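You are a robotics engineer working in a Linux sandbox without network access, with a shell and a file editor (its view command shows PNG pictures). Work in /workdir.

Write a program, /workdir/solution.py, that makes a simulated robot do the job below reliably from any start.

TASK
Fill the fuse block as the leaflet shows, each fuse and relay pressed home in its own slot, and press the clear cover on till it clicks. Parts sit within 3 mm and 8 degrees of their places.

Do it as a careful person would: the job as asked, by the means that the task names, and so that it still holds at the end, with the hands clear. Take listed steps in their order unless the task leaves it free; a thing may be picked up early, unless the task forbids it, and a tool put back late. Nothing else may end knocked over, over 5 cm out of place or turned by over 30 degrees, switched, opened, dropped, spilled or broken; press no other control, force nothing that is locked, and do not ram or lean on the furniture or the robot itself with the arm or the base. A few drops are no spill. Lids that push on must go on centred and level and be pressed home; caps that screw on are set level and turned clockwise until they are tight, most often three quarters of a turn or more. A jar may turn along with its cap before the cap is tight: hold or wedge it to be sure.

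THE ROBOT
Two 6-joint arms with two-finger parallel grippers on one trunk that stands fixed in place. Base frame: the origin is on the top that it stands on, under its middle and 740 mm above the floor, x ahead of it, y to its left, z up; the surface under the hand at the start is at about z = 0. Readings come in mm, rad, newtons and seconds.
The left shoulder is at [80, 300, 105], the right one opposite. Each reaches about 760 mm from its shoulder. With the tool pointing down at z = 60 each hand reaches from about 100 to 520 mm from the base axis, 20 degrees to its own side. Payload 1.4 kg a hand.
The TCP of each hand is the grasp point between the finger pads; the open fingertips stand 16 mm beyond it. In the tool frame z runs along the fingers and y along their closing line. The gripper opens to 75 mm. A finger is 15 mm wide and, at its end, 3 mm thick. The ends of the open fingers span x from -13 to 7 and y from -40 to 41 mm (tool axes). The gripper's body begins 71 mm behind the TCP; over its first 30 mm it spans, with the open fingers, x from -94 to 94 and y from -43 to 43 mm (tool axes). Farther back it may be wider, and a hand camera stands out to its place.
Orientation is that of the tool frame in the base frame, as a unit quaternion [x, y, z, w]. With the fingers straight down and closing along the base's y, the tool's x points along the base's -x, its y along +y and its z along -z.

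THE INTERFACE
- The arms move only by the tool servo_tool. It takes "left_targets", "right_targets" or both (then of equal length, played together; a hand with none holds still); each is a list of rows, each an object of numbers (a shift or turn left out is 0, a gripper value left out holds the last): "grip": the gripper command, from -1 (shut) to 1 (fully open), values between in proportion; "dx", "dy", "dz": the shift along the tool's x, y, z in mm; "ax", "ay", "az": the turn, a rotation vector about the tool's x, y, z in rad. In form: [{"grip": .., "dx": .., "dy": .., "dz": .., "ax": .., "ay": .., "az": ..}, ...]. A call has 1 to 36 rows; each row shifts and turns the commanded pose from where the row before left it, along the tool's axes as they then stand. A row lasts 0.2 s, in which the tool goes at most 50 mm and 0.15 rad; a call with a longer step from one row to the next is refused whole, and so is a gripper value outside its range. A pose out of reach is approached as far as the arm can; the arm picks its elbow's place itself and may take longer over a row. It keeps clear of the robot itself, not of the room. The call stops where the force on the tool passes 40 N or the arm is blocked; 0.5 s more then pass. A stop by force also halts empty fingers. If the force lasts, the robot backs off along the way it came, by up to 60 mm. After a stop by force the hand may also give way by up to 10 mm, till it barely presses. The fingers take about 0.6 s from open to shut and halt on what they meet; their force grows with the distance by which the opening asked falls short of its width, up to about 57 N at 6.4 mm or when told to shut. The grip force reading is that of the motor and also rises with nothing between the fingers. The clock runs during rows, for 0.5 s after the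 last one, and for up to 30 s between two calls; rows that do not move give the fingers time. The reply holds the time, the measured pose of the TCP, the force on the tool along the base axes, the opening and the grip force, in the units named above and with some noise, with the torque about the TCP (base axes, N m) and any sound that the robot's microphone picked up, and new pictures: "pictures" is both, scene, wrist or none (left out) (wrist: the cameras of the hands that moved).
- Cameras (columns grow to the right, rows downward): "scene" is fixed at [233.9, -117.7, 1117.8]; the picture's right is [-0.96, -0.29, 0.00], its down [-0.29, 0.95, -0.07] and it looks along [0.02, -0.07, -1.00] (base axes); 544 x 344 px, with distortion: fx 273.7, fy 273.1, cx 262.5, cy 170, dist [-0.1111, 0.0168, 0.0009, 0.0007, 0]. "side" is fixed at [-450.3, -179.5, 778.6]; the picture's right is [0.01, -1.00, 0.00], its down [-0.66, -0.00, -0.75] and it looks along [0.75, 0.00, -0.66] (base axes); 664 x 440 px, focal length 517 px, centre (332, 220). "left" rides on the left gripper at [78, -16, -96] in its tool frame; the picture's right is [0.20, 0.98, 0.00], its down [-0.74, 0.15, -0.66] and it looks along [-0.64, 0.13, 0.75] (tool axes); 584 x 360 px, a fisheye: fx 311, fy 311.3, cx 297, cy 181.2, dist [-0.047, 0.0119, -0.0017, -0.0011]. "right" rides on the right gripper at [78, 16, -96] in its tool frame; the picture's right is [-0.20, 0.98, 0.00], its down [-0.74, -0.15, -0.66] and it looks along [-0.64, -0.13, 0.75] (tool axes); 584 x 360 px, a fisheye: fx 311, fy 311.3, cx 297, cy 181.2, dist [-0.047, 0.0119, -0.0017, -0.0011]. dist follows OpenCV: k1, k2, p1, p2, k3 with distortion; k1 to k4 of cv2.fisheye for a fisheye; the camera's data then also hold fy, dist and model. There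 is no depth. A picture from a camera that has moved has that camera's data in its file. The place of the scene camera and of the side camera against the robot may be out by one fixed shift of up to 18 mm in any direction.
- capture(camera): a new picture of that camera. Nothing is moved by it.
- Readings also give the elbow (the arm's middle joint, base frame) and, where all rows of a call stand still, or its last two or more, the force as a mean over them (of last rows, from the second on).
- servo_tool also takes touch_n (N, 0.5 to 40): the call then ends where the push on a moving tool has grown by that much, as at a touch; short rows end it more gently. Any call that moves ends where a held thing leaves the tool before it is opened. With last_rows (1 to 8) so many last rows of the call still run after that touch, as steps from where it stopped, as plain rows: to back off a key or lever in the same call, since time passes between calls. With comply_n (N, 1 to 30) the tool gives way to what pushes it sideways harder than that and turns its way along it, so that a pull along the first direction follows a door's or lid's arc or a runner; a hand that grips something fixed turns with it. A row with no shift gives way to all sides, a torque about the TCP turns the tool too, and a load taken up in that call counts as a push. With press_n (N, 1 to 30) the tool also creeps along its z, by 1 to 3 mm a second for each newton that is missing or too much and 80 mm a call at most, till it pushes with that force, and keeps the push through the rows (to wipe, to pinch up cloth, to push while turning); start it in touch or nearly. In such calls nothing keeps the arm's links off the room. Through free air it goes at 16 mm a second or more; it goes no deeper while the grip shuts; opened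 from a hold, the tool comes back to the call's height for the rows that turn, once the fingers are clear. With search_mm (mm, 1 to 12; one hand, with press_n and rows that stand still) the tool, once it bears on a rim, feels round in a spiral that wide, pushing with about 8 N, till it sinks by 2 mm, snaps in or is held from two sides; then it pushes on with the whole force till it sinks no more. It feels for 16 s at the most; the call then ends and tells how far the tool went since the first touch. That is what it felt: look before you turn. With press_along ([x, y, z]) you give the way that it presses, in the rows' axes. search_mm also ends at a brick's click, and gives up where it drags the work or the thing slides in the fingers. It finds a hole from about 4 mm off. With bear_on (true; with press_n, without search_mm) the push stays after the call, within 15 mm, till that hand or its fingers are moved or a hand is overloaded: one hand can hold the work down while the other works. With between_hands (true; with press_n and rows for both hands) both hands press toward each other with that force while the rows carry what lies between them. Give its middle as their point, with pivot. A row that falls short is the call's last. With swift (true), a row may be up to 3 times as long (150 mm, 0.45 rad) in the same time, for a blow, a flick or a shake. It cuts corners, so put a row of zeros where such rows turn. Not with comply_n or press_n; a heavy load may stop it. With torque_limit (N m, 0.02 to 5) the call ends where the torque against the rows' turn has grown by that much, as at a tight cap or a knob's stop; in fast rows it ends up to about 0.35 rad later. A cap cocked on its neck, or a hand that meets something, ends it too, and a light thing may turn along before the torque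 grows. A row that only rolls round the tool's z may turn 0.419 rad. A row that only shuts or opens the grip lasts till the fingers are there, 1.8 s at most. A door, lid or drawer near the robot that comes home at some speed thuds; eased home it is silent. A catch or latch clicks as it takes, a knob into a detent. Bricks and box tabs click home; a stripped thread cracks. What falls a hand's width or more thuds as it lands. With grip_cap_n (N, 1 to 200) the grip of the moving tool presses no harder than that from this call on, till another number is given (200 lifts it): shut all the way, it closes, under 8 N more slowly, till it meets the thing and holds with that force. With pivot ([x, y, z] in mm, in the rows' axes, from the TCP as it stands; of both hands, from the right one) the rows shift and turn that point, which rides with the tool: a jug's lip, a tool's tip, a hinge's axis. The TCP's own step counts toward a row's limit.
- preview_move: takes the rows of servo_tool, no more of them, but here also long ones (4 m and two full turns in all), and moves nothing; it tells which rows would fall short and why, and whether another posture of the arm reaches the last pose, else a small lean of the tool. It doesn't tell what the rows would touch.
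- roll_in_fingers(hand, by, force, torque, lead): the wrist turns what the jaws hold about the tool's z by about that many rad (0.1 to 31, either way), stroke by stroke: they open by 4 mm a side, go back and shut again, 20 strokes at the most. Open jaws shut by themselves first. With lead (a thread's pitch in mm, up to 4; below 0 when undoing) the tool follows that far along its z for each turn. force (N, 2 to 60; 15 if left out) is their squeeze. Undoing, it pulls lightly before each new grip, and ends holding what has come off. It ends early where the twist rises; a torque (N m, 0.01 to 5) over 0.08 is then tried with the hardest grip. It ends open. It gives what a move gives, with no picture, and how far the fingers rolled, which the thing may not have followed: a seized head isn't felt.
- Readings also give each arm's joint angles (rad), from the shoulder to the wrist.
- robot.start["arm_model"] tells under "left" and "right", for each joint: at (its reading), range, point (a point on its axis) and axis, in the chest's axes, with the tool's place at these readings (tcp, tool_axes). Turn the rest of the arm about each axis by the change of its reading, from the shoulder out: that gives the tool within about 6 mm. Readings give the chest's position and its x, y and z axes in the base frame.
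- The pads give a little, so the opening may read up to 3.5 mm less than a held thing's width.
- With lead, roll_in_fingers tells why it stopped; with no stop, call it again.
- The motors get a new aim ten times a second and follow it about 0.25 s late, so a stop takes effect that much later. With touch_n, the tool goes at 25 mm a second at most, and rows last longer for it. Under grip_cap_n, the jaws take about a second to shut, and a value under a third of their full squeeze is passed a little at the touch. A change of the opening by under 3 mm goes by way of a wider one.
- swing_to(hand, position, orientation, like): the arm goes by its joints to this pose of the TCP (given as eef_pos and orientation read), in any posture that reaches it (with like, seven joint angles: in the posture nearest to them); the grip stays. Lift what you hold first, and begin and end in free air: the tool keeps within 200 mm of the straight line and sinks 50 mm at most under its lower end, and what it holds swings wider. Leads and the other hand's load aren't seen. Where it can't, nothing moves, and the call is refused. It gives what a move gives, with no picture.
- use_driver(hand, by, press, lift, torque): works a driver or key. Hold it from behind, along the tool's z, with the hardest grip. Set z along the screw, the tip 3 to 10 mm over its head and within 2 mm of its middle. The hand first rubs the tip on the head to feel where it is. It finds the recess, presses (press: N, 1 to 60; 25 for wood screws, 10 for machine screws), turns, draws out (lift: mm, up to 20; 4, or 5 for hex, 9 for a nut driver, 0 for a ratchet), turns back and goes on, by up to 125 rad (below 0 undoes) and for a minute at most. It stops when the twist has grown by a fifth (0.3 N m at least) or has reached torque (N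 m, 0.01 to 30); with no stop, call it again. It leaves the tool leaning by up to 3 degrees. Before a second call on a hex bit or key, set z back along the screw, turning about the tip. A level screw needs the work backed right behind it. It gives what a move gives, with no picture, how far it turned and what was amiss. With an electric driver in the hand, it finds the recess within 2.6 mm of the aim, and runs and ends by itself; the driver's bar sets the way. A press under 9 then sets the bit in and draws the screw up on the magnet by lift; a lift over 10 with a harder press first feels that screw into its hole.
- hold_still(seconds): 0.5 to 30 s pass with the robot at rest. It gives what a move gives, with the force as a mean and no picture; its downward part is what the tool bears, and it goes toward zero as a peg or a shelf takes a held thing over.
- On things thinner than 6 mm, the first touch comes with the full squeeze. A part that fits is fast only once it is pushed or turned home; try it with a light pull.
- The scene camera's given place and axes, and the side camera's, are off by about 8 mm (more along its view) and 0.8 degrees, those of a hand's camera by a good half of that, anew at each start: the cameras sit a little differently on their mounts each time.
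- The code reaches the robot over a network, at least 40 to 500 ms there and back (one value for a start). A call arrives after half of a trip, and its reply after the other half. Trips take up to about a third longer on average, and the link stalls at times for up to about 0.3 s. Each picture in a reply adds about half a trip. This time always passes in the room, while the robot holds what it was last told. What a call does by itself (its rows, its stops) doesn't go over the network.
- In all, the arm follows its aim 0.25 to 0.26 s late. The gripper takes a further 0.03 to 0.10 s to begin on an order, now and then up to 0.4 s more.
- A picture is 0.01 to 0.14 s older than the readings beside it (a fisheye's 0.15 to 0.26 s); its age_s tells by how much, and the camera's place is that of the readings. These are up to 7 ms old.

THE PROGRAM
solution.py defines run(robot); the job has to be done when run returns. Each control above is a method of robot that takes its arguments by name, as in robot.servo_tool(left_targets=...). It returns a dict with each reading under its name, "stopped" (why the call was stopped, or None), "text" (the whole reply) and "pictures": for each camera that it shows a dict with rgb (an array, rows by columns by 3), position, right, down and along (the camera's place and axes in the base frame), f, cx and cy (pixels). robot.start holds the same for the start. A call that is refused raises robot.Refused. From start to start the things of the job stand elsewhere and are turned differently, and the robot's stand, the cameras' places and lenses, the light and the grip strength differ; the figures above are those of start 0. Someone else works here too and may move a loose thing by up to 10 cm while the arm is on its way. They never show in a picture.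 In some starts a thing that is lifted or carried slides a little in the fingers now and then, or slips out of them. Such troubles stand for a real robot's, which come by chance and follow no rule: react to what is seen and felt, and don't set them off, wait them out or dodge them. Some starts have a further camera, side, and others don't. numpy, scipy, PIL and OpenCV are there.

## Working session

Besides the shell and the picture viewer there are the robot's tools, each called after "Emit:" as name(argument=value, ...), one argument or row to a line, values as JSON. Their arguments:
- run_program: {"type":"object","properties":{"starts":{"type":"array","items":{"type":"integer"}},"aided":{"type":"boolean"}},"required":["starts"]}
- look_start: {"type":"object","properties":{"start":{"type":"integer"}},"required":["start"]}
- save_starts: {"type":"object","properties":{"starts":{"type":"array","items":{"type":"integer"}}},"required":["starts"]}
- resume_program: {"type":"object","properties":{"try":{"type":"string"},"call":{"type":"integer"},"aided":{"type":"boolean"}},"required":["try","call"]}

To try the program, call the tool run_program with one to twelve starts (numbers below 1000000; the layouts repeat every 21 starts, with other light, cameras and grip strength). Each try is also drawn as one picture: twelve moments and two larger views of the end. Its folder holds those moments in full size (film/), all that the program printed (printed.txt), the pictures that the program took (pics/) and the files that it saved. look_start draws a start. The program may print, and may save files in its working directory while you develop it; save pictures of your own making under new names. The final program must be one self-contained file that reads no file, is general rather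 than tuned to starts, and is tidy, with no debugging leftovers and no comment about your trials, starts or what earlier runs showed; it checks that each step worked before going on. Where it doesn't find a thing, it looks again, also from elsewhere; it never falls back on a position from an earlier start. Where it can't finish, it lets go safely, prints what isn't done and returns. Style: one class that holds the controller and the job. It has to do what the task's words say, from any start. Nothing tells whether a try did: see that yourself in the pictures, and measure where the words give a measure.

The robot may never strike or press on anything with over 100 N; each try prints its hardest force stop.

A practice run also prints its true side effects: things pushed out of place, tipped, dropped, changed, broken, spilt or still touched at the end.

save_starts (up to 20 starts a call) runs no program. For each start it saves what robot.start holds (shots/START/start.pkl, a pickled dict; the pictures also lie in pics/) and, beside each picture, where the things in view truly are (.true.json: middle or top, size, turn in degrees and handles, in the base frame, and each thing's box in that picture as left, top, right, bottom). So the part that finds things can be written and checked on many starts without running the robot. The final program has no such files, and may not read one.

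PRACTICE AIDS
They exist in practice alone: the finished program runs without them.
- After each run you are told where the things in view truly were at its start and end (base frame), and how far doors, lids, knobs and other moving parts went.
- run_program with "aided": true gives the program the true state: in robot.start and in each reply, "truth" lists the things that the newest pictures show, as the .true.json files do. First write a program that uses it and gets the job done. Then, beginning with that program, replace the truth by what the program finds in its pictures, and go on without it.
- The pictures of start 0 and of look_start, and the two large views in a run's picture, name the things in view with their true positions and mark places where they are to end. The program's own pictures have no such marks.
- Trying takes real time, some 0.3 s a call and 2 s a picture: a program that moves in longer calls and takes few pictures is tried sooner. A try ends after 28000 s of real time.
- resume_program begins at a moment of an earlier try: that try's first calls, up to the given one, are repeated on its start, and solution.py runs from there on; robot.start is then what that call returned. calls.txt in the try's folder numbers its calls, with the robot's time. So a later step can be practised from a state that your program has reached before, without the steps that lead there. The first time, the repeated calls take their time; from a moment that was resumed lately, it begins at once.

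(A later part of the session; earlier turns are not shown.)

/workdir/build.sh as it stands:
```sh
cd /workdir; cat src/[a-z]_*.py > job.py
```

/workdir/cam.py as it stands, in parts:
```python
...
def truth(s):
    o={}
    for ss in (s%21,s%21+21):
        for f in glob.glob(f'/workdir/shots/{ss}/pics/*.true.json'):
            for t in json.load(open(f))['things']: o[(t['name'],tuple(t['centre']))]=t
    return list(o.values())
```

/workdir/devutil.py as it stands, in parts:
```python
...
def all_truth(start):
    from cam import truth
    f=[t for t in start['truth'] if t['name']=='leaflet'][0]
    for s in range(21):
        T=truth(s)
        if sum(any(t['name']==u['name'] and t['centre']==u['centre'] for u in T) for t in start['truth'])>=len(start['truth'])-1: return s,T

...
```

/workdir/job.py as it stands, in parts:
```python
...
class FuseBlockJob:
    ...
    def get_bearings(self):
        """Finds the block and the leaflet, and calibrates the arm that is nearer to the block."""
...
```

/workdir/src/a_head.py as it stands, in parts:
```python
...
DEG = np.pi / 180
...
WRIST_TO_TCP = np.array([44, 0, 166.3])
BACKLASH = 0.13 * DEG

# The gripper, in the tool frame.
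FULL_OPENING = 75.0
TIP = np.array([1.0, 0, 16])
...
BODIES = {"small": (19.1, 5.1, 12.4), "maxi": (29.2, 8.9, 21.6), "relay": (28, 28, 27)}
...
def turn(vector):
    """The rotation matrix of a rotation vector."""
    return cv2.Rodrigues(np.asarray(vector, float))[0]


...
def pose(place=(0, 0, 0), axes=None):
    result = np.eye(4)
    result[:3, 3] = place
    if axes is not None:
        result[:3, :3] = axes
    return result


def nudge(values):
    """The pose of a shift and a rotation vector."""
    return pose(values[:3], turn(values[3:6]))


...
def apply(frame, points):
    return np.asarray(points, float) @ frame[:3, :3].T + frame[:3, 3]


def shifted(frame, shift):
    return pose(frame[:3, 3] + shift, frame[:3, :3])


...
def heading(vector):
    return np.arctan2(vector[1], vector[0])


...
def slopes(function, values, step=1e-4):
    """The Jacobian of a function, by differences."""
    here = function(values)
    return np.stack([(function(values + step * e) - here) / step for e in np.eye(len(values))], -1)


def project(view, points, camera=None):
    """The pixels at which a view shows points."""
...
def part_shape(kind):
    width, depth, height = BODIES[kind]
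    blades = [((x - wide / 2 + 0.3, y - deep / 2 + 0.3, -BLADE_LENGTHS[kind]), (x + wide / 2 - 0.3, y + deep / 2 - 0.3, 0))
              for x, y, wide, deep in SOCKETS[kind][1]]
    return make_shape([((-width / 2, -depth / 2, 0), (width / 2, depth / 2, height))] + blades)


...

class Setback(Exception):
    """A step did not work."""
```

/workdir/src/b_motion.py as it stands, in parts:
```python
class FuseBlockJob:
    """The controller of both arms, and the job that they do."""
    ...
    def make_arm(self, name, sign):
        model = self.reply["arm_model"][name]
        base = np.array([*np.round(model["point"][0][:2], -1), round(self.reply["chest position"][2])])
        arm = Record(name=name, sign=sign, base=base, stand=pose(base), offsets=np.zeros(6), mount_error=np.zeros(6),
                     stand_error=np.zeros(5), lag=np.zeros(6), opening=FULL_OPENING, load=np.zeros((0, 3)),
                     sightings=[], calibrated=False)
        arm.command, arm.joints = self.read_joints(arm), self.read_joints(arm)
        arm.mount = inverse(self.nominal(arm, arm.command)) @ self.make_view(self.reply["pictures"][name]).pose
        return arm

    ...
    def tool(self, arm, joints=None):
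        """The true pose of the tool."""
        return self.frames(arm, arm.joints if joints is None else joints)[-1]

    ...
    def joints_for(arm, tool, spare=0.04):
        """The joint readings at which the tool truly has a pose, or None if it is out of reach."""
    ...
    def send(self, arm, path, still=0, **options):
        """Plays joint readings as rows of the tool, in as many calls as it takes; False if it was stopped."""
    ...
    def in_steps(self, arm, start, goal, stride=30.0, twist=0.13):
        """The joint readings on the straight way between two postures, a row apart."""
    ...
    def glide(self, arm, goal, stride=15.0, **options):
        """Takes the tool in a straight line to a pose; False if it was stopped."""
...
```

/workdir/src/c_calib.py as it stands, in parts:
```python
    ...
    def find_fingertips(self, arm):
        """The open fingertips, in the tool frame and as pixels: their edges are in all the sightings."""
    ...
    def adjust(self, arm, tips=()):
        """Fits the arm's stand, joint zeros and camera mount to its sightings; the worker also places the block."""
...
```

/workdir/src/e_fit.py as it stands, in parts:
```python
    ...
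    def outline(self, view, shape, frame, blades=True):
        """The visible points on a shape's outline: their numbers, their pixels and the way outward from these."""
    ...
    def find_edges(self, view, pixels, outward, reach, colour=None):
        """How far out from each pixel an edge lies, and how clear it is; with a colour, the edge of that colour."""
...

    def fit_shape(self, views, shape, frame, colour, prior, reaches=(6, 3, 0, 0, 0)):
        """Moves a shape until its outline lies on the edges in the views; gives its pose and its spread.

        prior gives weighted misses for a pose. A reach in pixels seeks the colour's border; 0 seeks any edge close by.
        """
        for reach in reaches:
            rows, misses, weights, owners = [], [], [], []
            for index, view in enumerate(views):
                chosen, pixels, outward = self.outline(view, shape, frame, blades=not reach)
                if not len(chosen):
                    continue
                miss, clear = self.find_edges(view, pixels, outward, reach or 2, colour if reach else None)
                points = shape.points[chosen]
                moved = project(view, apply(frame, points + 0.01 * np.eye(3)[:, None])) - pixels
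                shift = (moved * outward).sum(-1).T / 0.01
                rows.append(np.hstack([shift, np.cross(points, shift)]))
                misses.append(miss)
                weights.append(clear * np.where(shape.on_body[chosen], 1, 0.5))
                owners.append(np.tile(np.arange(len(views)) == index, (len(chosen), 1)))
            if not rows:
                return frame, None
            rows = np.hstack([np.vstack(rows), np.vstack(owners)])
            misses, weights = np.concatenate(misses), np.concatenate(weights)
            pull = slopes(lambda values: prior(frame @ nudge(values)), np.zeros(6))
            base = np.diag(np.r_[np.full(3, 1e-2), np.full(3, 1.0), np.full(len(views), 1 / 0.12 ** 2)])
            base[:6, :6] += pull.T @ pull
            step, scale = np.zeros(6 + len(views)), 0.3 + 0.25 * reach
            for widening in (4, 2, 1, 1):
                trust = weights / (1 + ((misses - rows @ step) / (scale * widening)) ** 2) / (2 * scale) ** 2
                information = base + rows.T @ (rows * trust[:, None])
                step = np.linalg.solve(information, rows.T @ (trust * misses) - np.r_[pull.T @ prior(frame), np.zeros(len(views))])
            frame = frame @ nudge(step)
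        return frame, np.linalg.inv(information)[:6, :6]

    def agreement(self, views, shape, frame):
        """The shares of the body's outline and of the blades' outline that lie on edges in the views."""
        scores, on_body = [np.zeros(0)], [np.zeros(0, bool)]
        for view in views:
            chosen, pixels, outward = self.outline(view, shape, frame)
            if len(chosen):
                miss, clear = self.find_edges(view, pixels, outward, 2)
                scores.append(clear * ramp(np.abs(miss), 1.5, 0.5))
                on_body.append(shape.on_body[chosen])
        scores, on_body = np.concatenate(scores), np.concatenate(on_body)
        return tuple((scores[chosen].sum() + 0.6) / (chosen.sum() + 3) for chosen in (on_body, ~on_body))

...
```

```bash
cd /workdir && cut -c1-150 runs/009_start12/out.txt
```

```text
down A [-1.2  -0.02  2.29 -2.27 -1.2  -1.2 ]
A0 [-0.14  0.99  2.16 -0.18  0.19  0.02] dq [ 0.26  0.25 -0.73  0.71  0.12  0.24] cmd [0. 0. 0. 0. 0. 0.]
A1 [-0.38 -0.04 -1.74 -0.11  0.02 -0.06] dq [ 0.06 -0.04  0.44 -0.36  0.1   0.13] cmd [-0.26 -0.25  0.73 -0.71 -0.12 -0.24]
A2 [ 0.38  0.17  0.6   0.05 -0.18  0.13] dq [ 0.03 -0.08 -0.08 -0.04  0.01 -0.1 ] cmd [-0.32 -0.21  0.29 -0.35 -0.22 -0.36]
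A3 [ 0.49  0.05  0.69 -0.03 -0.24  0.16] dq [ 0.06 -0.09 -0.1  -0.04  0.1  -0.1 ] cmd [-0.34 -0.17  0.34 -0.33 -0.22 -0.3 ]
A4 [-0.55  0.27 -0.61 -0.03  0.11 -0.18] dq [ 0.05 -0.    0.16 -0.05 -0.01  0.24] cmd [-0.37 -0.11  0.4  -0.31 -0.28 -0.24]
A5 [-0.39  0.02 -0.12 -0.13  0.04 -0.24] dq [ 0.05 -0.02  0.05  0.04  0.11  0.29] cmd [-0.37 -0.11  0.4  -0.31 -0.28 -0.24]
  down2 [-0.55 -0.08  0.24 -0.14  0.03 -0.24] dq [ 0.05 -0.07  0.03  0.1   0.12  0.29] cmd [-0.37 -0.11  0.4  -0.31 -0.28 -0.24]
  down4 [-0.66 -0.1   0.44 -0.14  0.04 -0.24] dq [ 0.05 -0.08 -0.01  0.16  0.12  0.29] cmd [-0.37 -0.11  0.4  -0.31 -0.28 -0.24]
  down6 [-0.95 -0.14  0.06 -0.15  0.12 -0.24] dq [ 0.05 -0.07  0.08  0.14  0.1   0.3 ] cmd [-0.37 -0.11  0.4  -0.31 -0.28 -0.24]
  down9 [-0.8  -0.06 -0.61 -0.13  0.1  -0.25] dq [ 0.05 -0.05  0.21 -0.03  0.09  0.3 ] cmd [-0.37 -0.11  0.4  -0.31 -0.28 -0.24]
  down12 [-0.88 -0.16  0.45 -0.13  0.04 -0.24] dq [ 0.05 -0.14  0.06  0.16  0.12  0.29] cmd [-0.37 -0.11  0.4  -0.31 -0.28 -0.24]
down B [-1.2  -0.02  2.29 -2.27 -1.2  -1.2 ]
B0 [ 0.15  1.36  1.08 -0.11 -0.16 -0.23] dq [ 0.29  0.   -0.27  0.15  0.16  0.53] cmd [0. 0. 0. 0. 0. 0.]
B1 [-0.28  0.07 -0.32 -0.19  0.04  0.26] dq [ 0.16  0.05  0.03  0.01  0.17 -0.1 ] cmd [-0.29 -0.    0.27 -0.15 -0.16 -0.53]
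B2 [-0.54 -0.44 -0.79 -0.14  0.13  0.12] dq [ 0.02  0.02  0.18 -0.04  0.09 -0.1 ] cmd [-0.45 -0.05  0.24 -0.16 -0.32 -0.42]
B3 [ 0.29  0.28  0.81  0.01 -0.03 -0.1 ] dq [ 0.02  0.04 -0.23  0.15  0.    0.12] cmd [-0.47 -0.06  0.13 -0.13 -0.38 -0.36]
B4 [-0.07  0.4  -0.05 -0.04  0.15 -0.39] dq [ 0.02  0.13 -0.11  0.13 -0.    0.41] cmd [-0.48 -0.08  0.27 -0.22 -0.38 -0.43]
B5 [ 0.11  0.07 -0.19  0.09  0.09  0.26] dq [-0.02  0.09 -0.04  0.   -0.11 -0.28] cmd [-0.48 -0.08  0.27 -0.22 -0.38 -0.43]
down C [ 0.   -0.    1.37 -1.36 -0.    0.  ]
C0 [ 1.06  0.38  1.49  0.12 -0.   -0.34] dq [-0.1   0.19 -0.55  0.31 -0.12  0.24] cmd [0. 0. 0. 0. 0. 0.]
C1 [-0.2  -0.24 -0.92  0.09  0.14  0.07] dq [-0.09  0.05  0.18 -0.13 -0.12 -0.16] cmd [ 0.1  -0.19  0.55 -0.31  0.12 -0.24]
C2 [-0.25  0.74  0.09 -0.08 -0.02  0.21] dq [ 0.23  0.01 -0.04  0.03  0.09  0.02] cmd [ 0.2  -0.24  0.37 -0.19  0.24 -0.08]
C3 [-0.01  1.    0.46  0.01 -0.11  0.22] dq [ 0.23 -0.02 -0.1   0.01  0.02  0.  ] cmd [ 0.06 -0.25  0.39 -0.2   0.19 -0.09]
C4 [-0.32  0.79 -0.11 -0.04 -0.    0.21] dq [ 0.21  0.01  0.02 -0.02  0.03  0.  ] cmd [-0.08 -0.24  0.45 -0.21  0.17 -0.09]
C5 [-0.27  0.78 -0.11 -0.04 -0.01  0.21] dq [ 0.21  0.01  0.01 -0.03  0.04 -0.  ] cmd [-0.08 -0.24  0.45 -0.21  0.17 -0.09]
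  down2 [-1.14  0.64 -0.92 -0.06  0.17  0.2 ] dq [ 0.21 -0.02  0.26 -0.07  0.    0.01] cmd [-0.08 -0.24  0.45 -0.21  0.17 -0.09]
  down4 [-1.08  0.53 -0.49 -0.1   0.17  0.21] dq [ 0.21  0.01  0.14  0.05  0.04 -0.  ] cmd [-0.08 -0.24  0.45 -0.21  0.17 -0.09]
  down6 [-1.23  0.57 -1.02 -0.06  0.15  0.21] dq [ 0.21 -0.05  0.31 -0.1   0.01  0.01] cmd [-0.08 -0.24  0.45 -0.21  0.17 -0.09]
  down9 [-1.06  0.53 -0.52 -0.07  0.1   0.21] dq [ 0.21 -0.06  0.2  -0.03  0.04 -0.  ] cmd [-0.08 -0.24  0.45 -0.21  0.17 -0.09]
  down12 [-1.04  0.58 -0.43 -0.02  0.06  0.32] dq [ 0.21 -0.1   0.22 -0.07 -0.   -0.11] cmd [-0.08 -0.24  0.45 -0.21  0.17 -0.09]
down D [-1.2  -0.02  2.29 -2.27 -1.2  -1.2 ]
D0 [-0.14  2.16  1.96 -0.11 -0.18 -0.18] dq [ 0.47 -0.02 -0.46  0.33  0.16  0.64] cmd [0. 0. 0. 0. 0. 0.]
D1 [ 0.39 -0.41 -0.31 -0.11 -0.1   0.17] dq [ 0.    0.01  0.04 -0.12  0.14 -0.17] cmd [-0.47  0.02  0.46 -0.33 -0.16 -0.64]
D2 [-0.82 -0.3  -0.19 -0.02  0.29  0.14] dq [-0.03  0.08  0.01  0.19 -0.07 -0.17] cmd [-0.47  0.01  0.41 -0.21 -0.29 -0.47]
D3 [ 0.59 -0.11 -0.52  0.22  0.01  0.12] dq [-0.16  0.07  0.04 -0.18 -0.21 -0.28] cmd [-0.45 -0.04  0.41 -0.33 -0.25 -0.37]
D4 [-0.77  0.08 -0.91 -0.06  0.16 -0.2 ] dq [ 0.03 -0.01  0.24 -0.07  0.    0.24] cmd [-0.36 -0.08  0.38 -0.22 -0.12 -0.2 ]
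D5 [-0.3   0.15 -0.5  -0.12  0.07 -0.24] dq [ 0.07  0.03  0.09 -0.03  0.1   0.3 ] cmd [-0.36 -0.08  0.38 -0.22 -0.12 -0.2 ]
dither1.0 [-0.19  0.94 -0.23  0.01  0.04 -0.15] dq [ 0.15  0.05  0.   -0.02 -0.02  0.3 ] cmd [0. 0. 0. 0. 0. 0.]
dither1.1 [0.69 1.06 0.47 0.09 0.1  0.42] dq [ 0.15  0.29 -0.42  0.18 -0.11 -0.27] cmd [-0.15 -0.05 -0.    0.02  0.02 -0.3 ]
dither1.2 [ 0.34 -0.33  0.64  0.05 -0.1   0.02] dq [-0.09 -0.05 -0.1   0.04 -0.02 -0.1 ] cmd [-0.15 -0.05 -0.    0.02  0.02 -0.3 ]
dither1.3 [ 0.01 -0.    0.87  0.08  0.06  0.14] dq [-0.03  0.04 -0.23  0.22 -0.09 -0.17] cmd [-0.15 -0.05 -0.    0.02  0.02 -0.3 ]
dither2.0 [-0.18  1.97 -0.14  0.15  0.24  0.02] dq [ 0.25  0.26 -0.21  0.13 -0.22  0.24] cmd [0. 0. 0. 0. 0. 0.]
dither2.1 [ 0.71 -1.4  -0.43 -0.1  -0.1  -0.14] dq [-0.25 -0.01  0.09 -0.16  0.13 -0.11] cmd [-0.25 -0.26  0.21 -0.13  0.22 -0.24]
dither2.2 [ 1.22 -1.03  0.39 -0.02 -0.31 -0.11] dq [-0.21 -0.09 -0.05 -0.17  0.11 -0.1 ] cmd [-0.25 -0.26  0.21 -0.13  0.22 -0.24]
dither2.3 [ 1.19  0.07  0.35 -0.07 -0.34  0.03] dq [ 0.04 -0.02 -0.11 -0.18  0.17  0.01] cmd [-0.25 -0.26  0.21 -0.13  0.22 -0.24]
tilt A [-1.2   0.12  2.22 -2.34 -1.2  -1.2 ]
A0 [ 0.68  1.55  0.8   0.35  0.07 -0.35] dq [ 0.32  0.28 -0.28 -0.03  0.34  0.68] cmd [0. 0. 0. 0. 0. 0.]
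A1 [-0.08  0.17  0.03 -0.32  0.01  0.3 ] dq [ 0.09  0.08 -0.11  0.13 -0.01 -0.37] cmd [-0.32 -0.28  0.28  0.03 -0.34 -0.68]
A2 [-0.06  0.01  0.02  0.13  0.08  0.04] dq [-0.12  0.   -0.03  0.05 -0.22  0.03] cmd [-0.41 -0.36  0.39 -0.1  -0.34 -0.31]
A3 [ 0.44 -0.64  0.86 -0.19 -0.29 -0.19] dq [ 0.08 -0.12  0.   -0.1   0.38 -0.08] cmd [-0.34 -0.36  0.41 -0.13 -0.21 -0.33]
A4 [-0.37  0.29 -0.8   0.11 -0.05  0.08] dq [ 0.01 -0.12  0.29 -0.26 -0.11  0.03] cmd [-0.39 -0.29  0.41 -0.07 -0.44 -0.28]
A5 [-0.26  0.49 -1.17  0.2   0.11  0.17] dq [-0.09  0.02  0.23 -0.22 -0.35  0.03] cmd [-0.39 -0.29  0.41 -0.07 -0.44 -0.28]
  down2 [-0.04 -0.04 -0.88  0.28  0.07  0.08] dq [-0.25 -0.02  0.22 -0.23 -0.44  0.04] cmd [-0.39 -0.29  0.41 -0.07 -0.44 -0.28]
  down4 [ 0.11 -0.14 -0.12  0.27 -0.01  0.05] dq [-0.25 -0.07  0.12 -0.17 -0.39  0.03] cmd [-0.39 -0.29  0.41 -0.07 -0.44 -0.28]
  down6 [-0.07 -0.22 -0.29  0.24  0.05  0.05] dq [-0.25 -0.07  0.11 -0.1  -0.39  0.03] cmd [-0.39 -0.29  0.41 -0.07 -0.44 -0.28]
  down9 [-0.45 -0.2  -0.97  0.27  0.09  0.08] dq [-0.25 -0.13  0.28 -0.17 -0.44  0.04] cmd [-0.39 -0.29  0.41 -0.07 -0.44 -0.28]
  down12 [-0.52 -0.33 -0.15  0.25  0.06  0.06] dq [-0.25 -0.19  0.13  0.03 -0.41  0.03] cmd [-0.39 -0.29  0.41 -0.07 -0.44 -0.28]
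tilt B [-1.2   0.12  2.22 -2.34 -1.2  -1.2 ]
B0 [ 0.57  1.57  1.82  0.21  0.13 -0.  ] dq [ 0.22  0.3  -0.59  0.34  0.04  0.32] cmd [0. 0. 0. 0. 0. 0.]
B1 [-0.05  0.26 -0.99 -0.02 -0.2  -0.16] dq [ 0.24 -0.1   0.39 -0.46  0.38  0.15] cmd [-0.22 -0.3   0.59 -0.34 -0.04 -0.32]
B2 [-0.1   0.79  0.84  0.28  0.21  0.02] dq [-0.01  0.11 -0.31  0.31 -0.21  0.26] cmd [-0.46 -0.21  0.2   0.12 -0.42 -0.48]
B3 [ 0.05 -0.4   0.62 -0.34 -0.05  0.18] dq [ 0.01  0.01 -0.19  0.22  0.06 -0.37] cmd [-0.45 -0.27  0.39 -0.06 -0.29 -0.63]
B4 [-0.02 -0.1  -0.08  0.03 -0.11 -0.05] dq [ 0.01 -0.1   0.13 -0.15  0.06  0.03] cmd [-0.46 -0.28  0.5  -0.19 -0.33 -0.41]
B5 [ 0.02 -0.78 -0.58  0.01  0.05 -0.48] dq [ 0.04 -0.01  0.1  -0.04  0.41  0.32] cmd [-0.46 -0.28  0.5  -0.19 -0.33 -0.41]
tilt C [ 0.    0.08  1.33 -1.41  0.    0.  ]
C0 [ 1.33  1.58  2.88  0.12 -0.19 -0.14] dq [ 0.36  0.28 -0.63  0.14  0.39  0.32] cmd [0. 0. 0. 0. 0. 0.]
C1 [-0.89  0.65 -2.54 -0.07  0.22  0.27] dq [ 0.11  0.05  0.41 -0.24 -0.14 -0.08] cmd [-0.36 -0.28  0.63 -0.14 -0.39 -0.32]
C2 [ 0.57  0.49  2.31  0.09 -0.15  0.21] dq [-0.07  0.02 -0.42  0.22 -0.24 -0.14] cmd [-0.47 -0.33  0.23  0.1  -0.25 -0.24]
C3 [-0.04 -1.19 -0.65 -0.06  0.02 -0.39] dq [-0.07 -0.07  0.15 -0.04  0.3   0.14] cmd [-0.43 -0.34  0.48 -0.04 -0.1  -0.16]
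C4 [ 0.25 -0.38  1.1  -0.02 -0.07 -0.26] dq [ 0.05 -0.02 -0.2   0.18  0.28  0.15] cmd [-0.39 -0.3   0.39 -0.01 -0.28 -0.25]
C5 [ 0.33 -0.29  0.31 -0.01 -0.09 -0.25] dq [ 0.06 -0.   -0.02 -0.06  0.28  0.15] cmd [-0.39 -0.3   0.39 -0.01 -0.28 -0.25]
  down2 [ 0.08 -0.26  0.23  0.03 -0.02 -0.32] dq [ 0.09 -0.02 -0.03  0.03  0.32  0.25] cmd [-0.39 -0.3   0.39 -0.01 -0.28 -0.25]
  down4 [-0.14 -0.06  0.6   0.07 -0.08 -0.26] dq [ 0.13 -0.11 -0.03  0.06  0.3   0.26] cmd [-0.39 -0.3   0.39 -0.01 -0.28 -0.25]
  down6 [-0.14 -0.06  0.92  0.06 -0.07 -0.27] dq [ 0.13 -0.12 -0.1   0.14  0.31  0.26] cmd [-0.39 -0.3   0.39 -0.01 -0.28 -0.25]
  down9 [-0.34 -0.13 -0.03  0.02  0.04 -0.26] dq [ 0.13 -0.07  0.01  0.1   0.3   0.26] cmd [-0.39 -0.3   0.39 -0.01 -0.28 -0.25]
  down12 [-0.59 -0.25  0.2   0.02  0.03 -0.27] dq [ 0.13 -0.16  0.    0.18  0.31  0.25] cmd [-0.39 -0.3   0.39 -0.01 -0.28 -0.25]
tilt D [-1.2   0.12  2.22 -2.34 -1.2  -1.2 ]
D0 [ 0.87  1.6   2.11  0.12  0.09 -0.43] dq [ 0.51  0.39 -0.69  0.37  0.69  0.66] cmd [0. 0. 0. 0. 0. 0.]
D1 [-0.42  0.65 -1.36 -0.28  0.07  0.32] dq [ 0.21  0.1   0.17 -0.12  0.05 -0.25] cmd [-0.51 -0.39  0.69 -0.37 -0.69 -0.66]
D2 [-0.4   1.    0.6   0.16 -0.09  0.1 ] dq [ 0.19 -0.13  0.01 -0.03  0.    0.15] cmd [-0.72 -0.49  0.52 -0.25 -0.73 -0.41]
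D3 [-0.32 -0.21 -1.01  0.13 -0.32  0.08] dq [-0.07 -0.35  0.62 -0.62 -0.13 -0.08] cmd [-0.83 -0.41  0.52 -0.23 -0.73 -0.5 ]
D4 [ 0.02 -0.57  0.89  0.05  0.04  0.02] dq [-0.22 -0.05 -0.2   0.26 -0.22 -0.08] cmd [-0.79 -0.2   0.15  0.14 -0.66 -0.45]
D5 [-0.11 -1.34  0.91  0.02  0.17 -0.35] dq [-0.22 -0.04 -0.3   0.49  0.07  0.14] cmd [-0.79 -0.2   0.15  0.14 -0.66 -0.45]
dither1.0 [ 0.37  0.88 -0.56 -0.01  0.03 -0.22] dq [ 0.34  0.23  0.   -0.19  0.45  0.32] cmd [0. 0. 0. 0. 0. 0.]
dither1.1 [ 0.14  0.02  0.69 -0.07 -0.1   0.04] dq [ 0.04 -0.03 -0.1   0.05  0.06 -0.08] cmd [-0.34 -0.23 -0.    0.19 -0.45 -0.32]
dither1.2 [-0.16 -0.21 -0.48 -0.14  0.09  0.08] dq [-0.02  0.05 -0.    0.08 -0.03 -0.13] cmd [-0.34 -0.23 -0.    0.19 -0.45 -0.32]
dither1.3 [ 0.01  0.09  0.82  0.01 -0.11  0.15] dq [-0.04 -0.09 -0.07  0.04 -0.13 -0.14] cmd [-0.34 -0.23 -0.    0.19 -0.45 -0.32]
dither2.0 [ 0.69  1.58 -0.2   0.06 -0.04  0.21] dq [ 0.22  0.28 -0.04 -0.31 -0.02  0.04] cmd [0. 0. 0. 0. 0. 0.]
dither2.1 [ 0.47 -0.47  0.04 -0.18  0.09 -0.33] dq [ 0.1   0.2  -0.2   0.15  0.43  0.14] cmd [-0.22 -0.28  0.04  0.31  0.02 -0.04]
dither2.2 [ 0.47 -0.4   0.04 -0.1   0.12 -0.28] dq [ 0.04  0.21 -0.2   0.15  0.29  0.15] cmd [-0.22 -0.28  0.04  0.31  0.02 -0.04]
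dither2.3 [ 0.39 -0.01  0.32 -0.14  0.06 -0.24] dq [ 0.17  0.18 -0.22  0.14  0.4   0.15] cmd [-0.22 -0.28  0.04  0.31  0.02 -0.04]
```

```bash
cd /workdir
python3 - <<'E'
from cam import truth
import numpy as np
for s in range(21):
    T=truth(s); o=[]
    for t in sorted(T,key=lambda t:(t['name'].split()[1:2],t['name'])):
        n=t['name'].split()
        if n[0]=='leaflet' or 'holder' in n: continue
        c=t['centre']; base=(60,300) if s==14 else (60,-300); r=np.hypot(c[0]-base[0],c[1]-base[1])
        k={'small':'s','maxi':'M','cube':'R','fuse':'C'}[n[1]]; tl=t.get('tilt')
        usual=(k,tl,c[2]) in (('s',0,10),('s',90,3),('M',90,5),('R',0,19),('R',90,14),('C',0,33))
        o.append(f"{k}{'' if tl==0 else 'L' if tl==90 else '?'}{r/10:.0f}"+('' if usual else f"[t{tl} z{c[2]:.0f}]"))
    print(s,len(o),' '.join(o))
E
```

```text
0 12 R31 R55 R23 C48 M?36[t22 z16] ML14 ML56 s43 s31 s42 s38 s42
1 12 R37 R31 R35 C41 ML20 ML45 ML53 s8 s20 s48 s34 s56
2 12 R14 R39 R15 C45 ML53 ML47 ML57 s46 s43 sL25[t90 z7] s29 s?19[t180 z10]
3 12 R44 R30 R50 C64 ML41 ML24 ML41 sL48 s35 s42 s36 sL24
4 12 R45 RL43 RL60 C55 ML42 ML40 ML38 sL39 s19 s41 sL24 s43
5 12 R22 R46 R12 C46 ML60 ML49 M?30[t78 z9] s36 sL51 s58 sL18 s42
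6 12 R41 R51 R32 C61 ML41 ML47 ML42 s20 s20 s38 s27 s17
7 12 R44 R37 R44 C62 ML38 ML39 ML48 s48 s46 s20 s27 s40
8 12 R52 R38 R44 C62 ML49 ML42 ML39 s51 s23 sL37 s35 s21
9 12 R48 R43 R30 C59 ML22 ML39 M?34[t75 z8] s23 s16 s36 s41 s42
10 12 R52 R38 R22 C59 ML40 ML25 ML22 s43 s20 s42 s37 s22
11 12 R32 R42 R59 C54 ML42 ML43 ML52 s36 sL27[t90 z13] s14 s21 s34
12 12 R16 RL34 R12 C49 ML55 ML30 ML48 s19 s43 s40[t0 z22] sL19[t90 z13] sL33[t90 z13]
13 12 R26 R17 R51 C65 ML36 ML45 ML15 s49 s41 s45 s38 s19
14 12 R32 R39 R50 C57 ML11 ML53 ML46 s13 s42 s29 s22 s37
15 11 R54 R45 R23 C68 ML46 ML14 M?24[t71 z7] s37 s35 s17 sL26
16 12 R28 R32 R15 C51 ML62 M?40[t72 z9] ML62 s51 s34 s50 s38 s23
17 12 R46 R30 R35 C62 M?25[t1 z23] ML42 ML21 s39 s41 s42 s43 s26
18 12 R38 R13 R47 C53 ML44 M?36[t101 z8] ML44 s33 s26 s46 s41 s20
19 12 R21 RL32 R22 C37 ML34 ML11 ML37 s41 s45 s40 s46 s37
20 12 R39 R50 R47 C60 ML47 ML40 ML38 s46 s40 s42 sL27 s17
```

```bash
cd /workdir && python3 - <<'E'
s=open('src/e_fit.py').read()
a=s.index('    def fit_shape'); b=s.index('    def agreement')
s=s[:a]+'''    def fit_shape(self, views, shape, frame, colour, prior, reaches=(6, 3, 0, 0, 0)):
        """Moves a shape until its outline lies on the edges in the views; gives its pose, its spread and the views.

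        prior gives weighted misses for a pose. A reach in pixels seeks the colour's border, 0 any edge close by.
        All views but the last may shift a little, since the arm's pose is not known to the pixel.
        """
        given, count = views, len(views)
        views = [Record(**vars(view)) for view in given]
        usual = np.r_[np.full(3, 10.0), np.ones(3), np.tile((1.5, 1.5, 0.12), count - 1), 0.01, 0.01, 0.12]
        for reach in reaches:
            rows, misses, weights = [], [], []
            for index, view in enumerate(views):
                chosen, pixels, outward = self.outline(view, shape, frame, blades=not reach)
                if not len(chosen):
                    continue
                miss, clear = self.find_edges(view, pixels, outward, reach or 2, colour if reach else None)
                points = shape.points[chosen]
                moved = project(view, apply(frame, points + 0.01 * np.eye(3)[:, None])) - pixels
                shift = (moved * outward).sum(-1).T / 0.01
                own = np.kron(np.arange(count) == index, np.c_[outward, np.ones(len(chosen))])
                rows.append(np.hstack([shift, np.cross(points, shift), own]))
                misses.append(miss)
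                weights.append(clear * np.where(shape.on_body[chosen], 1, 0.5))
            if not rows:
                return frame, np.diag(usual[:6] ** 2), views
            rows, misses, weights = np.vstack(rows), np.concatenate(misses), np.concatenate(weights)
            pull = slopes(lambda values: prior(frame @ nudge(values)), np.zeros(6))
            known = np.diag(usual ** -2)
            known[:6, :6] += pull.T @ pull
            shifts = np.ravel([(*(view.centre - first.centre), 0) for view, first in zip(views, given)])
            back = np.r_[pull.T @ prior(frame), shifts / usual[6:] ** 2]
            step, scale = np.zeros(len(usual)), 0.3 + 0.25 * reach
            for widening in (4, 2, 1, 1):
                trust = weights / (1 + ((misses - rows @ step) / (scale * widening)) ** 2) / (2 * scale) ** 2
                information = known + rows.T @ (rows * trust[:, None])
                step = np.linalg.solve(information, rows.T @ (trust * misses) - back)
            frame = frame @ nudge(step)
            for view, shift in zip(views, step[6:].reshape(-1, 3)):
                view.centre = view.centre + shift[:2]
        return frame, np.linalg.inv(information)[:6, :6], views

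'''+s[b:]
open('src/e_fit.py','w').write(s)
s=open('src/b_motion.py').read()
s=s.replace('lag=np.zeros(6), ','lag=USUAL_LAG.copy(), ')
s+='''
    def settle(self, arm, goal, tolerance=0.6, tries=5):
        """Brings the tool to a pose by the same short way down, again and again, aiming off by what it missed."""
        target, above = self.joints_for(arm, goal, 0.0), self.joints_for(arm, shifted(goal, 10 * Z), 0.0)
        if target is None or above is None:
            raise Setback("a pose is out of reach")
        above = above + SIDEWAYS
        for attempt in range(tries):
            path = self.in_steps(arm, arm.command, above + arm.lag, 15) + list(np.linspace(above, target, 4) + arm.lag)
            if not self.send(arm, path, still=1):
                raise Setback("the arm was stopped on its way")
            miss = apply(self.tool(arm), TIP) - apply(goal, TIP)
            if np.linalg.norm(miss * (1, 1, 0.5)) < tolerance * (1 + 0.1 * attempt):
                return
            arm.lag = np.clip(arm.lag + (0.8 if attempt == 0 else 0.5) * (target - arm.joints), -0.04, 0.04)

    def move_by(self, arm, shift, stride=4.0, **options):
        """Shifts the commanded pose in a straight line; False if the arm was stopped."""
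        return self.glide(arm, shifted(self.tool(arm, arm.command), shift), stride, **options)
'''
open('src/b_motion.py','w').write(s)
s=open('src/a_head.py').read()
s=s.replace('''BACKLASH = 0.13 * DEG
''','''BACKLASH = 0.13 * DEG
SIDEWAYS = np.array([1.2, 0, 0, 0, 1.2, 1.2]) * DEG
USUAL_LAG = np.array([-0.4, -0.15, 0.35, -0.2, -0.3, -0.4]) * DEG
''')
s=s.replace('''class Setback(Exception):''','''SHAPES = {kind: part_shape(kind) for kind in BODIES}


class Setback(Exception):''')
open('src/a_head.py','w').write(s)
E
sh build.sh
cat >> devutil.py <<'E'

class Spy:
    """counts calls, logs replies"""
    def __init__(s,robot,n=0): s.robot=robot; s.start=robot.start; s.n=n; s.Refused=robot.Refused; s.log=[]
    def __getattr__(s,k):
        def f(**kw):
            r=getattr(s.robot,k)(**kw); s.n+=1; return r
        return f
def dump(j,name):
    r=j.robot; j.robot=None; rep=j.reply; j.reply={k:v for k,v in rep.items() if k!='pictures'}
    for a in j.arms:
        for v in a.sightings: v.paints={}
    pickle.dump((vars(j),r.n),open(name,'wb')); j.robot=r; j.reply=rep
def restore(robot,name,cls=None):
    d,n=pickle.load(open(name,'rb')); cls=cls or FuseBlockJob; j=cls.__new__(cls); vars(j).update(d); j.robot=Spy(robot,n); return j
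E
cat > solution.py <<'E'
import sys; sys.path.insert(0,'/workdir')
from devutil import *
def run(robot):
    out=open('out.txt','w'); j=FuseBlockJob(Spy(robot)); s,T=all_truth(robot.start)
    c=[t for t in T if 'cover' in t['name']][0]; j.cover=pose([*c['centre'][:2],0],turn(Z*c['yaw']*DEG))
    j.get_bearings(); a=j.worker; j.T=T
    print(j.robot.n,j.reply['t'],j.adjust(a,j.find_fingertips(a)),len(a.sightings),j.block[:3,3],heading(j.block[:,0])/DEG,a.offsets/DEG,a.mount_error[:3],a.mount_error[3:]/DEG,a.stand_error,file=out,flush=True)
    j.send(a,[],still=1); dump(j,'state.pkl'); print(j.robot.n,file=out)
    j.send(a,[],still=1)
E
```

```text
(no output)
```

Emit:
run_program(
  starts=[10],
  aided=true,
)

```text
start 10: the program crashed; ended at 4 s after 1 calls; force stops 0; side effects: none; picture: runs/010_start10/film.png
truly, at the start (base frame, mm): red small fuse middle [175.0, 104.0, 10.0], turned -43.0 degrees; blue small fuse middle [375.0, -5.0, 10.0], turned -67.0 degrees; yellow small fuse middle [156.0, -106.0, 10.0], turned -125.0 degrees; blue small fuse middle [93.0, -99.0, 10.0], turned -39.0 degrees; red small fuse middle [283.0, 1.0, 10.0], turned 143.0 degrees; green maxi fuse middle [387.0, -65.0, 5.0], turned -149.0 degrees; orange maxi fuse middle [264.0, -371.0, 5.0], turned -163.0 degrees; green maxi fuse middle [111.0, -51.0, 5.0], turned 40.0 degrees; white cube relay middle [281.0, -301.0, 19.0], turned 118.0 degrees; grey cube relay middle [574.0, -218.0, 19.0], turned -126.0 degrees; grey cube relay middle [417.0, -430.0, 19.0], turned -123.0 degrees; clear fuse cover middle [645.0, -380.0, 33.0], turned 131.0 degrees; relay holder middle [534.0, -442.0, 9.0], turned -45.0 degrees; leaflet middle [564.0, -21.0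, 133.0], turned -45.0 degrees; fuse holder middle [180.0, -32.0, 9.0], turned -45.0 degrees
truly, at the end (base frame, mm): red small fuse middle [175.0, 104.0, 10.0], turned -43.0 degrees; blue small fuse middle [375.0, -5.0, 10.0], turned -67.0 degrees; yellow small fuse middle [156.0, -106.0, 10.0], turned -125.0 degrees; blue small fuse middle [93.0, -99.0, 10.0], turned -39.0 degrees; red small fuse middle [283.0, 1.0, 10.0], turned 143.0 degrees; green maxi fuse middle [387.0, -65.0, 5.0], turned -149.0 degrees; orange maxi fuse middle [264.0, -371.0, 5.0], turned -163.0 degrees; green maxi fuse middle [111.0, -51.0, 5.0], turned 40.0 degrees; white cube relay middle [281.0, -301.0, 19.0], turned 118.0 degrees; grey cube relay middle [574.0, -218.0, 19.0], turned -126.0 degrees; grey cube relay middle [417.0, -430.0, 19.0], turned -123.0 degrees; clear fuse cover middle [645.0, -380.0, 33.0], turned 131.0 degrees; relay holder middle [534.0, -442.0, 9.0], turned -45.0 degrees; leaflet middle [564.0, -21.0, 133.0], turned -45.0 degrees; fuse holder middle [180.0, -32.0, 9.0], turned -45.0 degrees
Traceback (most recent call last):
  File "solution.py", line 6, in run
    j.get_bearings(); a=j.worker; j.T=T
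    ~~~~~~~~~~~~~~^^
  File "/workdir/job.py", line 925, in get_bearings
    self.park(self.helper)
    ~~~~~~~~~^^^^^^^^^^^^^
  File "/workdir/job.py", line 915, in park
    self.travel(arm, np.array([-arm.sign * 1.0, -0.6, 1.9, 1.2, 0, 0]))
    ~~~~~~~~~~~^^^^^^^^^^^^^^^^^^^^^^^^^^^^^^^^^^^^^^^^^^^^^^^^^^^^^^^^
  File "/workdir/job.py", line 491, in travel
    raise Setback("the arm was stopped on its way")
job.Setback: the arm was stopped on its way
```

```bash
cd /workdir && ls runs/010_start10; cat runs/010_start10/calls.txt | cut -c1-900; tail -5 runs/010_start10/printed.txt | cut -c1-300; python3 - <<'E'
import pickle,numpy as np
for s in range(0,40):
    st=pickle.load(open(f'shots/{s}/start.pkl','rb')); print(s,st['left_eef_pos'],st['right_eef_pos'],end=' | ' if s%2==0 else '\n')
E
```

```text
calls.txt
film
film.png
out.txt
pics
printed.txt
solution.py
1 3.4 s servo_tool
    self.travel(arm, np.array([-arm.sign * 1.0, -0.6, 1.9, 1.2, 0, 0]))
    ~~~~~~~~~~~^^^^^^^^^^^^^^^^^^^^^^^^^^^^^^^^^^^^^^^^^^^^^^^^^^^^^^^^
  File "/workdir/job.py", line 491, in travel
    raise Setback("the arm was stopped on its way")
job.Setback: the arm was stopped on its way
0 [305.9, 296.8, 179.1] [396.8, -296.8, 124.1] | 1 [396.9, 296.6, 116.5] [396.9, -296.8, 122.0]
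2 [396.3, 296.3, 116.8] [398.2, -296.8, 121.5] | 3 [297.9, 243.6, 127.3] [396.2, -296.5, 122.0]
4 [298.2, 243.1, 123.4] [175.0, -535.1, 121.8] | 5 [396.2, 296.9, 116.6] [397.6, -296.8, 121.5]
6 [298.4, 243.4, 125.7] [396.1, -296.5, 121.6] | 7 [298.1, 243.0, 127.4] [396.1, -296.7, 124.4]
8 [297.4, 243.8, 130.1] [396.9, -296.9, 122.2] | 9 [297.1, 243.7, 140.8] [397.1, -296.8, 122.1]
10 [387.4, 220.7, 122.5] [392.8, -296.5, 123.5] | 11 [297.8, 243.4, 135.6] [397.0, -296.5, 129.9]
12 [397.5, 297.2, 118.5] [395.0, -296.5, 123.1] | 13 [294.8, 243.4, 147.5] [396.2, -296.6, 122.3]
14 [396.1, 296.5, 116.9] [396.7, -296.5, 122.4] | 15 [387.3, 220.8, 125.4] [396.1, -296.8, 122.3]
16 [392.3, 296.9, 117.2] [396.8, -296.9, 121.8] | 17 [305.4, 296.9, 178.5] [396.8, -296.4, 122.0]
18 [398.5, 296.0, 115.7] [397.5, -296.6, 121.6] | 19 [395.8, 296.9, 115.2] [398.7, -296.6, 121.3]
20 [299.1, 242.9, 119.0] [397.7, -296.8, 121.8] | 21 [305.7, 296.7, 178.7] [396.6, -296.7, 123.9]
22 [397.0, 296.6, 116.4] [397.1, -296.8, 122.1] | 23 [396.5, 296.5, 116.7] [398.2, -296.6, 121.6]
24 [298.0, 243.5, 127.3] [396.5, -296.6, 122.2] | 25 [298.1, 243.1, 123.4] [175.0, -535.1, 122.0]
26 [396.4, 296.9, 116.8] [397.6, -296.7, 121.7] | 27 [298.1, 243.3, 125.6] [396.0, -296.5, 121.9]
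28 [298.1, 242.8, 127.4] [396.0, -296.3, 124.4] | 29 [297.7, 243.9, 130.0] [396.8, -296.8, 122.1]
30 [296.9, 243.6, 140.9] [397.0, -296.8, 122.1] | 31 [387.4, 221.0, 122.4] [393.1, -296.6, 123.5]
32 [297.7, 243.4, 135.4] [397.0, -296.8, 130.0] | 33 [397.3, 297.2, 118.1] [395.1, -296.4, 123.0]
34 [294.8, 243.3, 147.3] [396.0, -296.4, 122.5] | 35 [396.3, 296.5, 117.0] [396.8, -296.7, 122.4]
36 [387.2, 220.9, 125.4] [396.1, -296.8, 122.3] | 37 [392.7, 296.9, 117.2] [396.4, -297.0, 121.8]
38 [305.7, 297.0, 178.5] [396.4, -296.6, 122.2] | 39 [398.6, 296.2, 115.8] [397.6, -296.4, 121.9]
```

View /workdir/runs/010_start10/film.png

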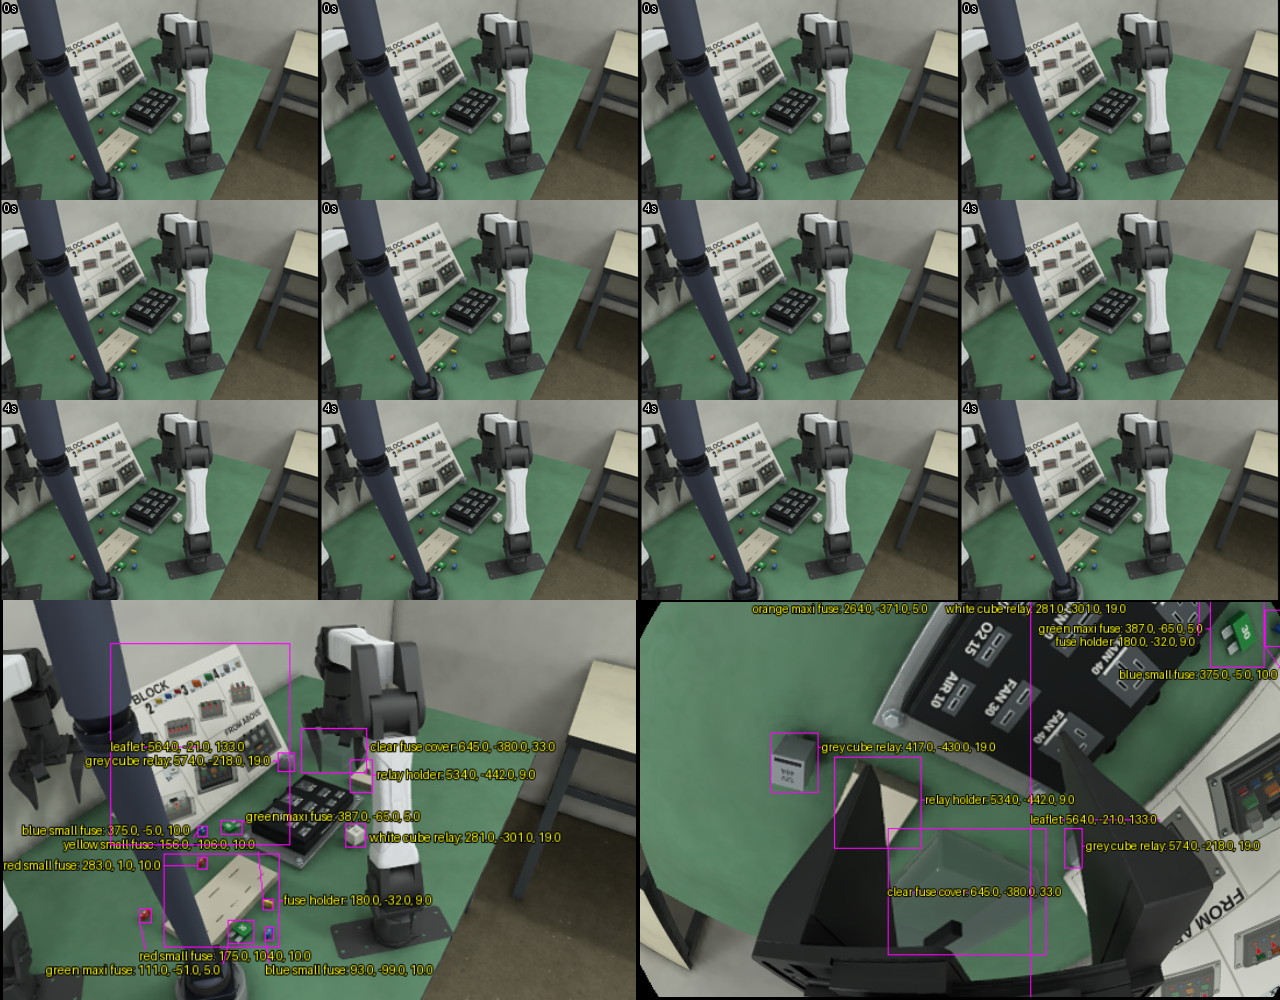

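```bash
cd /workdir && cat > solution.py <<'E'
import sys; sys.path.insert(0,'/workdir')
from devutil import *
def run(robot):
    out=open('out.txt','w'); j=FuseBlockJob(Spy(robot)); s,T=all_truth(robot.start)
    c=[t for t in T if 'cover' in t['name']][0]; j.cover=pose([*c['centre'][:2],0],turn(Z*c['yaw']*DEG))
    a=j.arms[1]; print(a.command/DEG,file=out); old=j.route
    def route(arm,goal):
        r=old(arm,goal); print(np.array(r)/DEG,file=out); return r
    j.route=route
    try: j.get_bearings()
    except Setback: print(j.reply['text'],j.reply['stopped'],a.joints/DEG,j.leaflet,file=out)
E
```

```text
(no output)
```

Emit:
run_program(
  starts=[10],
  aided=true,
)

```text
start 10: the program ran to its end; ended at 3 s after 1 calls; force stops 0; side effects: none; picture: runs/011_start10/film.png
truly, at the start (base frame, mm): red small fuse middle [175.0, 104.0, 10.0], turned -43.0 degrees; blue small fuse middle [375.0, -5.0, 10.0], turned -67.0 degrees; yellow small fuse middle [156.0, -106.0, 10.0], turned -125.0 degrees; blue small fuse middle [93.0, -99.0, 10.0], turned -39.0 degrees; red small fuse middle [283.0, 1.0, 10.0], turned 143.0 degrees; green maxi fuse middle [387.0, -65.0, 5.0], turned -149.0 degrees; orange maxi fuse middle [264.0, -371.0, 5.0], turned -163.0 degrees; green maxi fuse middle [111.0, -51.0, 5.0], turned 40.0 degrees; white cube relay middle [281.0, -301.0, 19.0], turned 118.0 degrees; grey cube relay middle [574.0, -218.0, 19.0], turned -126.0 degrees; grey cube relay middle [417.0, -430.0, 19.0], turned -123.0 degrees; clear fuse cover middle [645.0, -380.0, 33.0], turned 131.0 degrees; relay holder middle [534.0, -442.0, 9.0], turned -45.0 degrees; leaflet middle [564.0, -21.0, 133.0], turned -45.0 degrees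; fuse holder middle [180.0, -32.0, 9.0], turned -45.0 degrees
truly, at the end (base frame, mm): red small fuse middle [175.0, 104.0, 10.0], turned -43.0 degrees; blue small fuse middle [375.0, -5.0, 10.0], turned -67.0 degrees; yellow small fuse middle [156.0, -106.0, 10.0], turned -125.0 degrees; blue small fuse middle [93.0, -99.0, 10.0], turned -39.0 degrees; red small fuse middle [283.0, 1.0, 10.0], turned 143.0 degrees; green maxi fuse middle [387.0, -65.0, 5.0], turned -149.0 degrees; orange maxi fuse middle [264.0, -371.0, 5.0], turned -163.0 degrees; green maxi fuse middle [111.0, -51.0, 5.0], turned 40.0 degrees; white cube relay middle [281.0, -301.0, 19.0], turned 118.0 degrees; grey cube relay middle [574.0, -218.0, 19.0], turned -126.0 degrees; grey cube relay middle [417.0, -430.0, 19.0], turned -123.0 degrees; clear fuse cover middle [645.0, -380.0, 33.0], turned 131.0 degrees; relay holder middle [534.0, -442.0, 9.0], turned -45.0 degrees; leaflet middle [564.0, -21.0, 133.0], turned -45.0 degrees; fuse holder middle [180.0, -32.0, 9.0], turned -45.0 degrees
```

```bash
cd /workdir && cat runs/011_start10/out.txt
```

```text
[-11.93  24.95  74.77  81.05   0.28 -11.92]
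[[-11.93  24.95  74.77  81.05   0.28 -11.92]
 [ 57.3  -34.38 108.86  68.75   0.     0.  ]]
t: 3.4
left_eef_pos: [374.8, 247.1, 139.5]
left_orientation: [-0.029, 0.999, -0.014, 0.007]
left_ft_force: [-0.6, -0.1, -0.9]
left_torque: [-0.04, 0.01, 0.0]
left_width: 75.2
left_gripper_force: 0.0
left_joint angles: [0.127, 0.335, 0.0, 1.374, 1.415, 1.546, 0.185]
left_elbow: [167.1, 284.6, 352.4]
right_eef_pos: [392.8, -296.1, 123.5]
right_orientation: [-0.001, 1.0, 0.003, -0.019]
right_ft_force: [0.1, 0.0, 0.6]
right_torque: [0.02, -0.01, 0.01]
right_width: 75.1
right_gripper_force: 0.0
right_joint angles: [0.007, 0.449, 0.0, 1.286, 1.445, 1.566, 0.005]
right_elbow: [193.9, -299.1, 341.2]
left joints allow a turn about the tool's z of: [2.269, -1.92]
the left forearm leant on something, up to 13 N
chest position: [0.0, 0.1, 105.2]
chest axes: [[1.0, 0.0, 0.0], [0.0, 1.0, 0.0], [0.0, 0.0, 1.0]]
stops so far: 1
stopped in row 4 (left hand): the arm was blocked; the commanded pose is now the measured one stopped in row 4 (left hand): the arm was blocked; the commanded pose is now the measured one [ -7.2   19.17  78.68  81.05   1.45 -10.61] [[   0.71    0.71    0.    527.19]
 [  -0.71    0.71    0.   -102.32]
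 [   0.      0.      1.      0.  ]
 [   0.      0.      0.      1.  ]]
```

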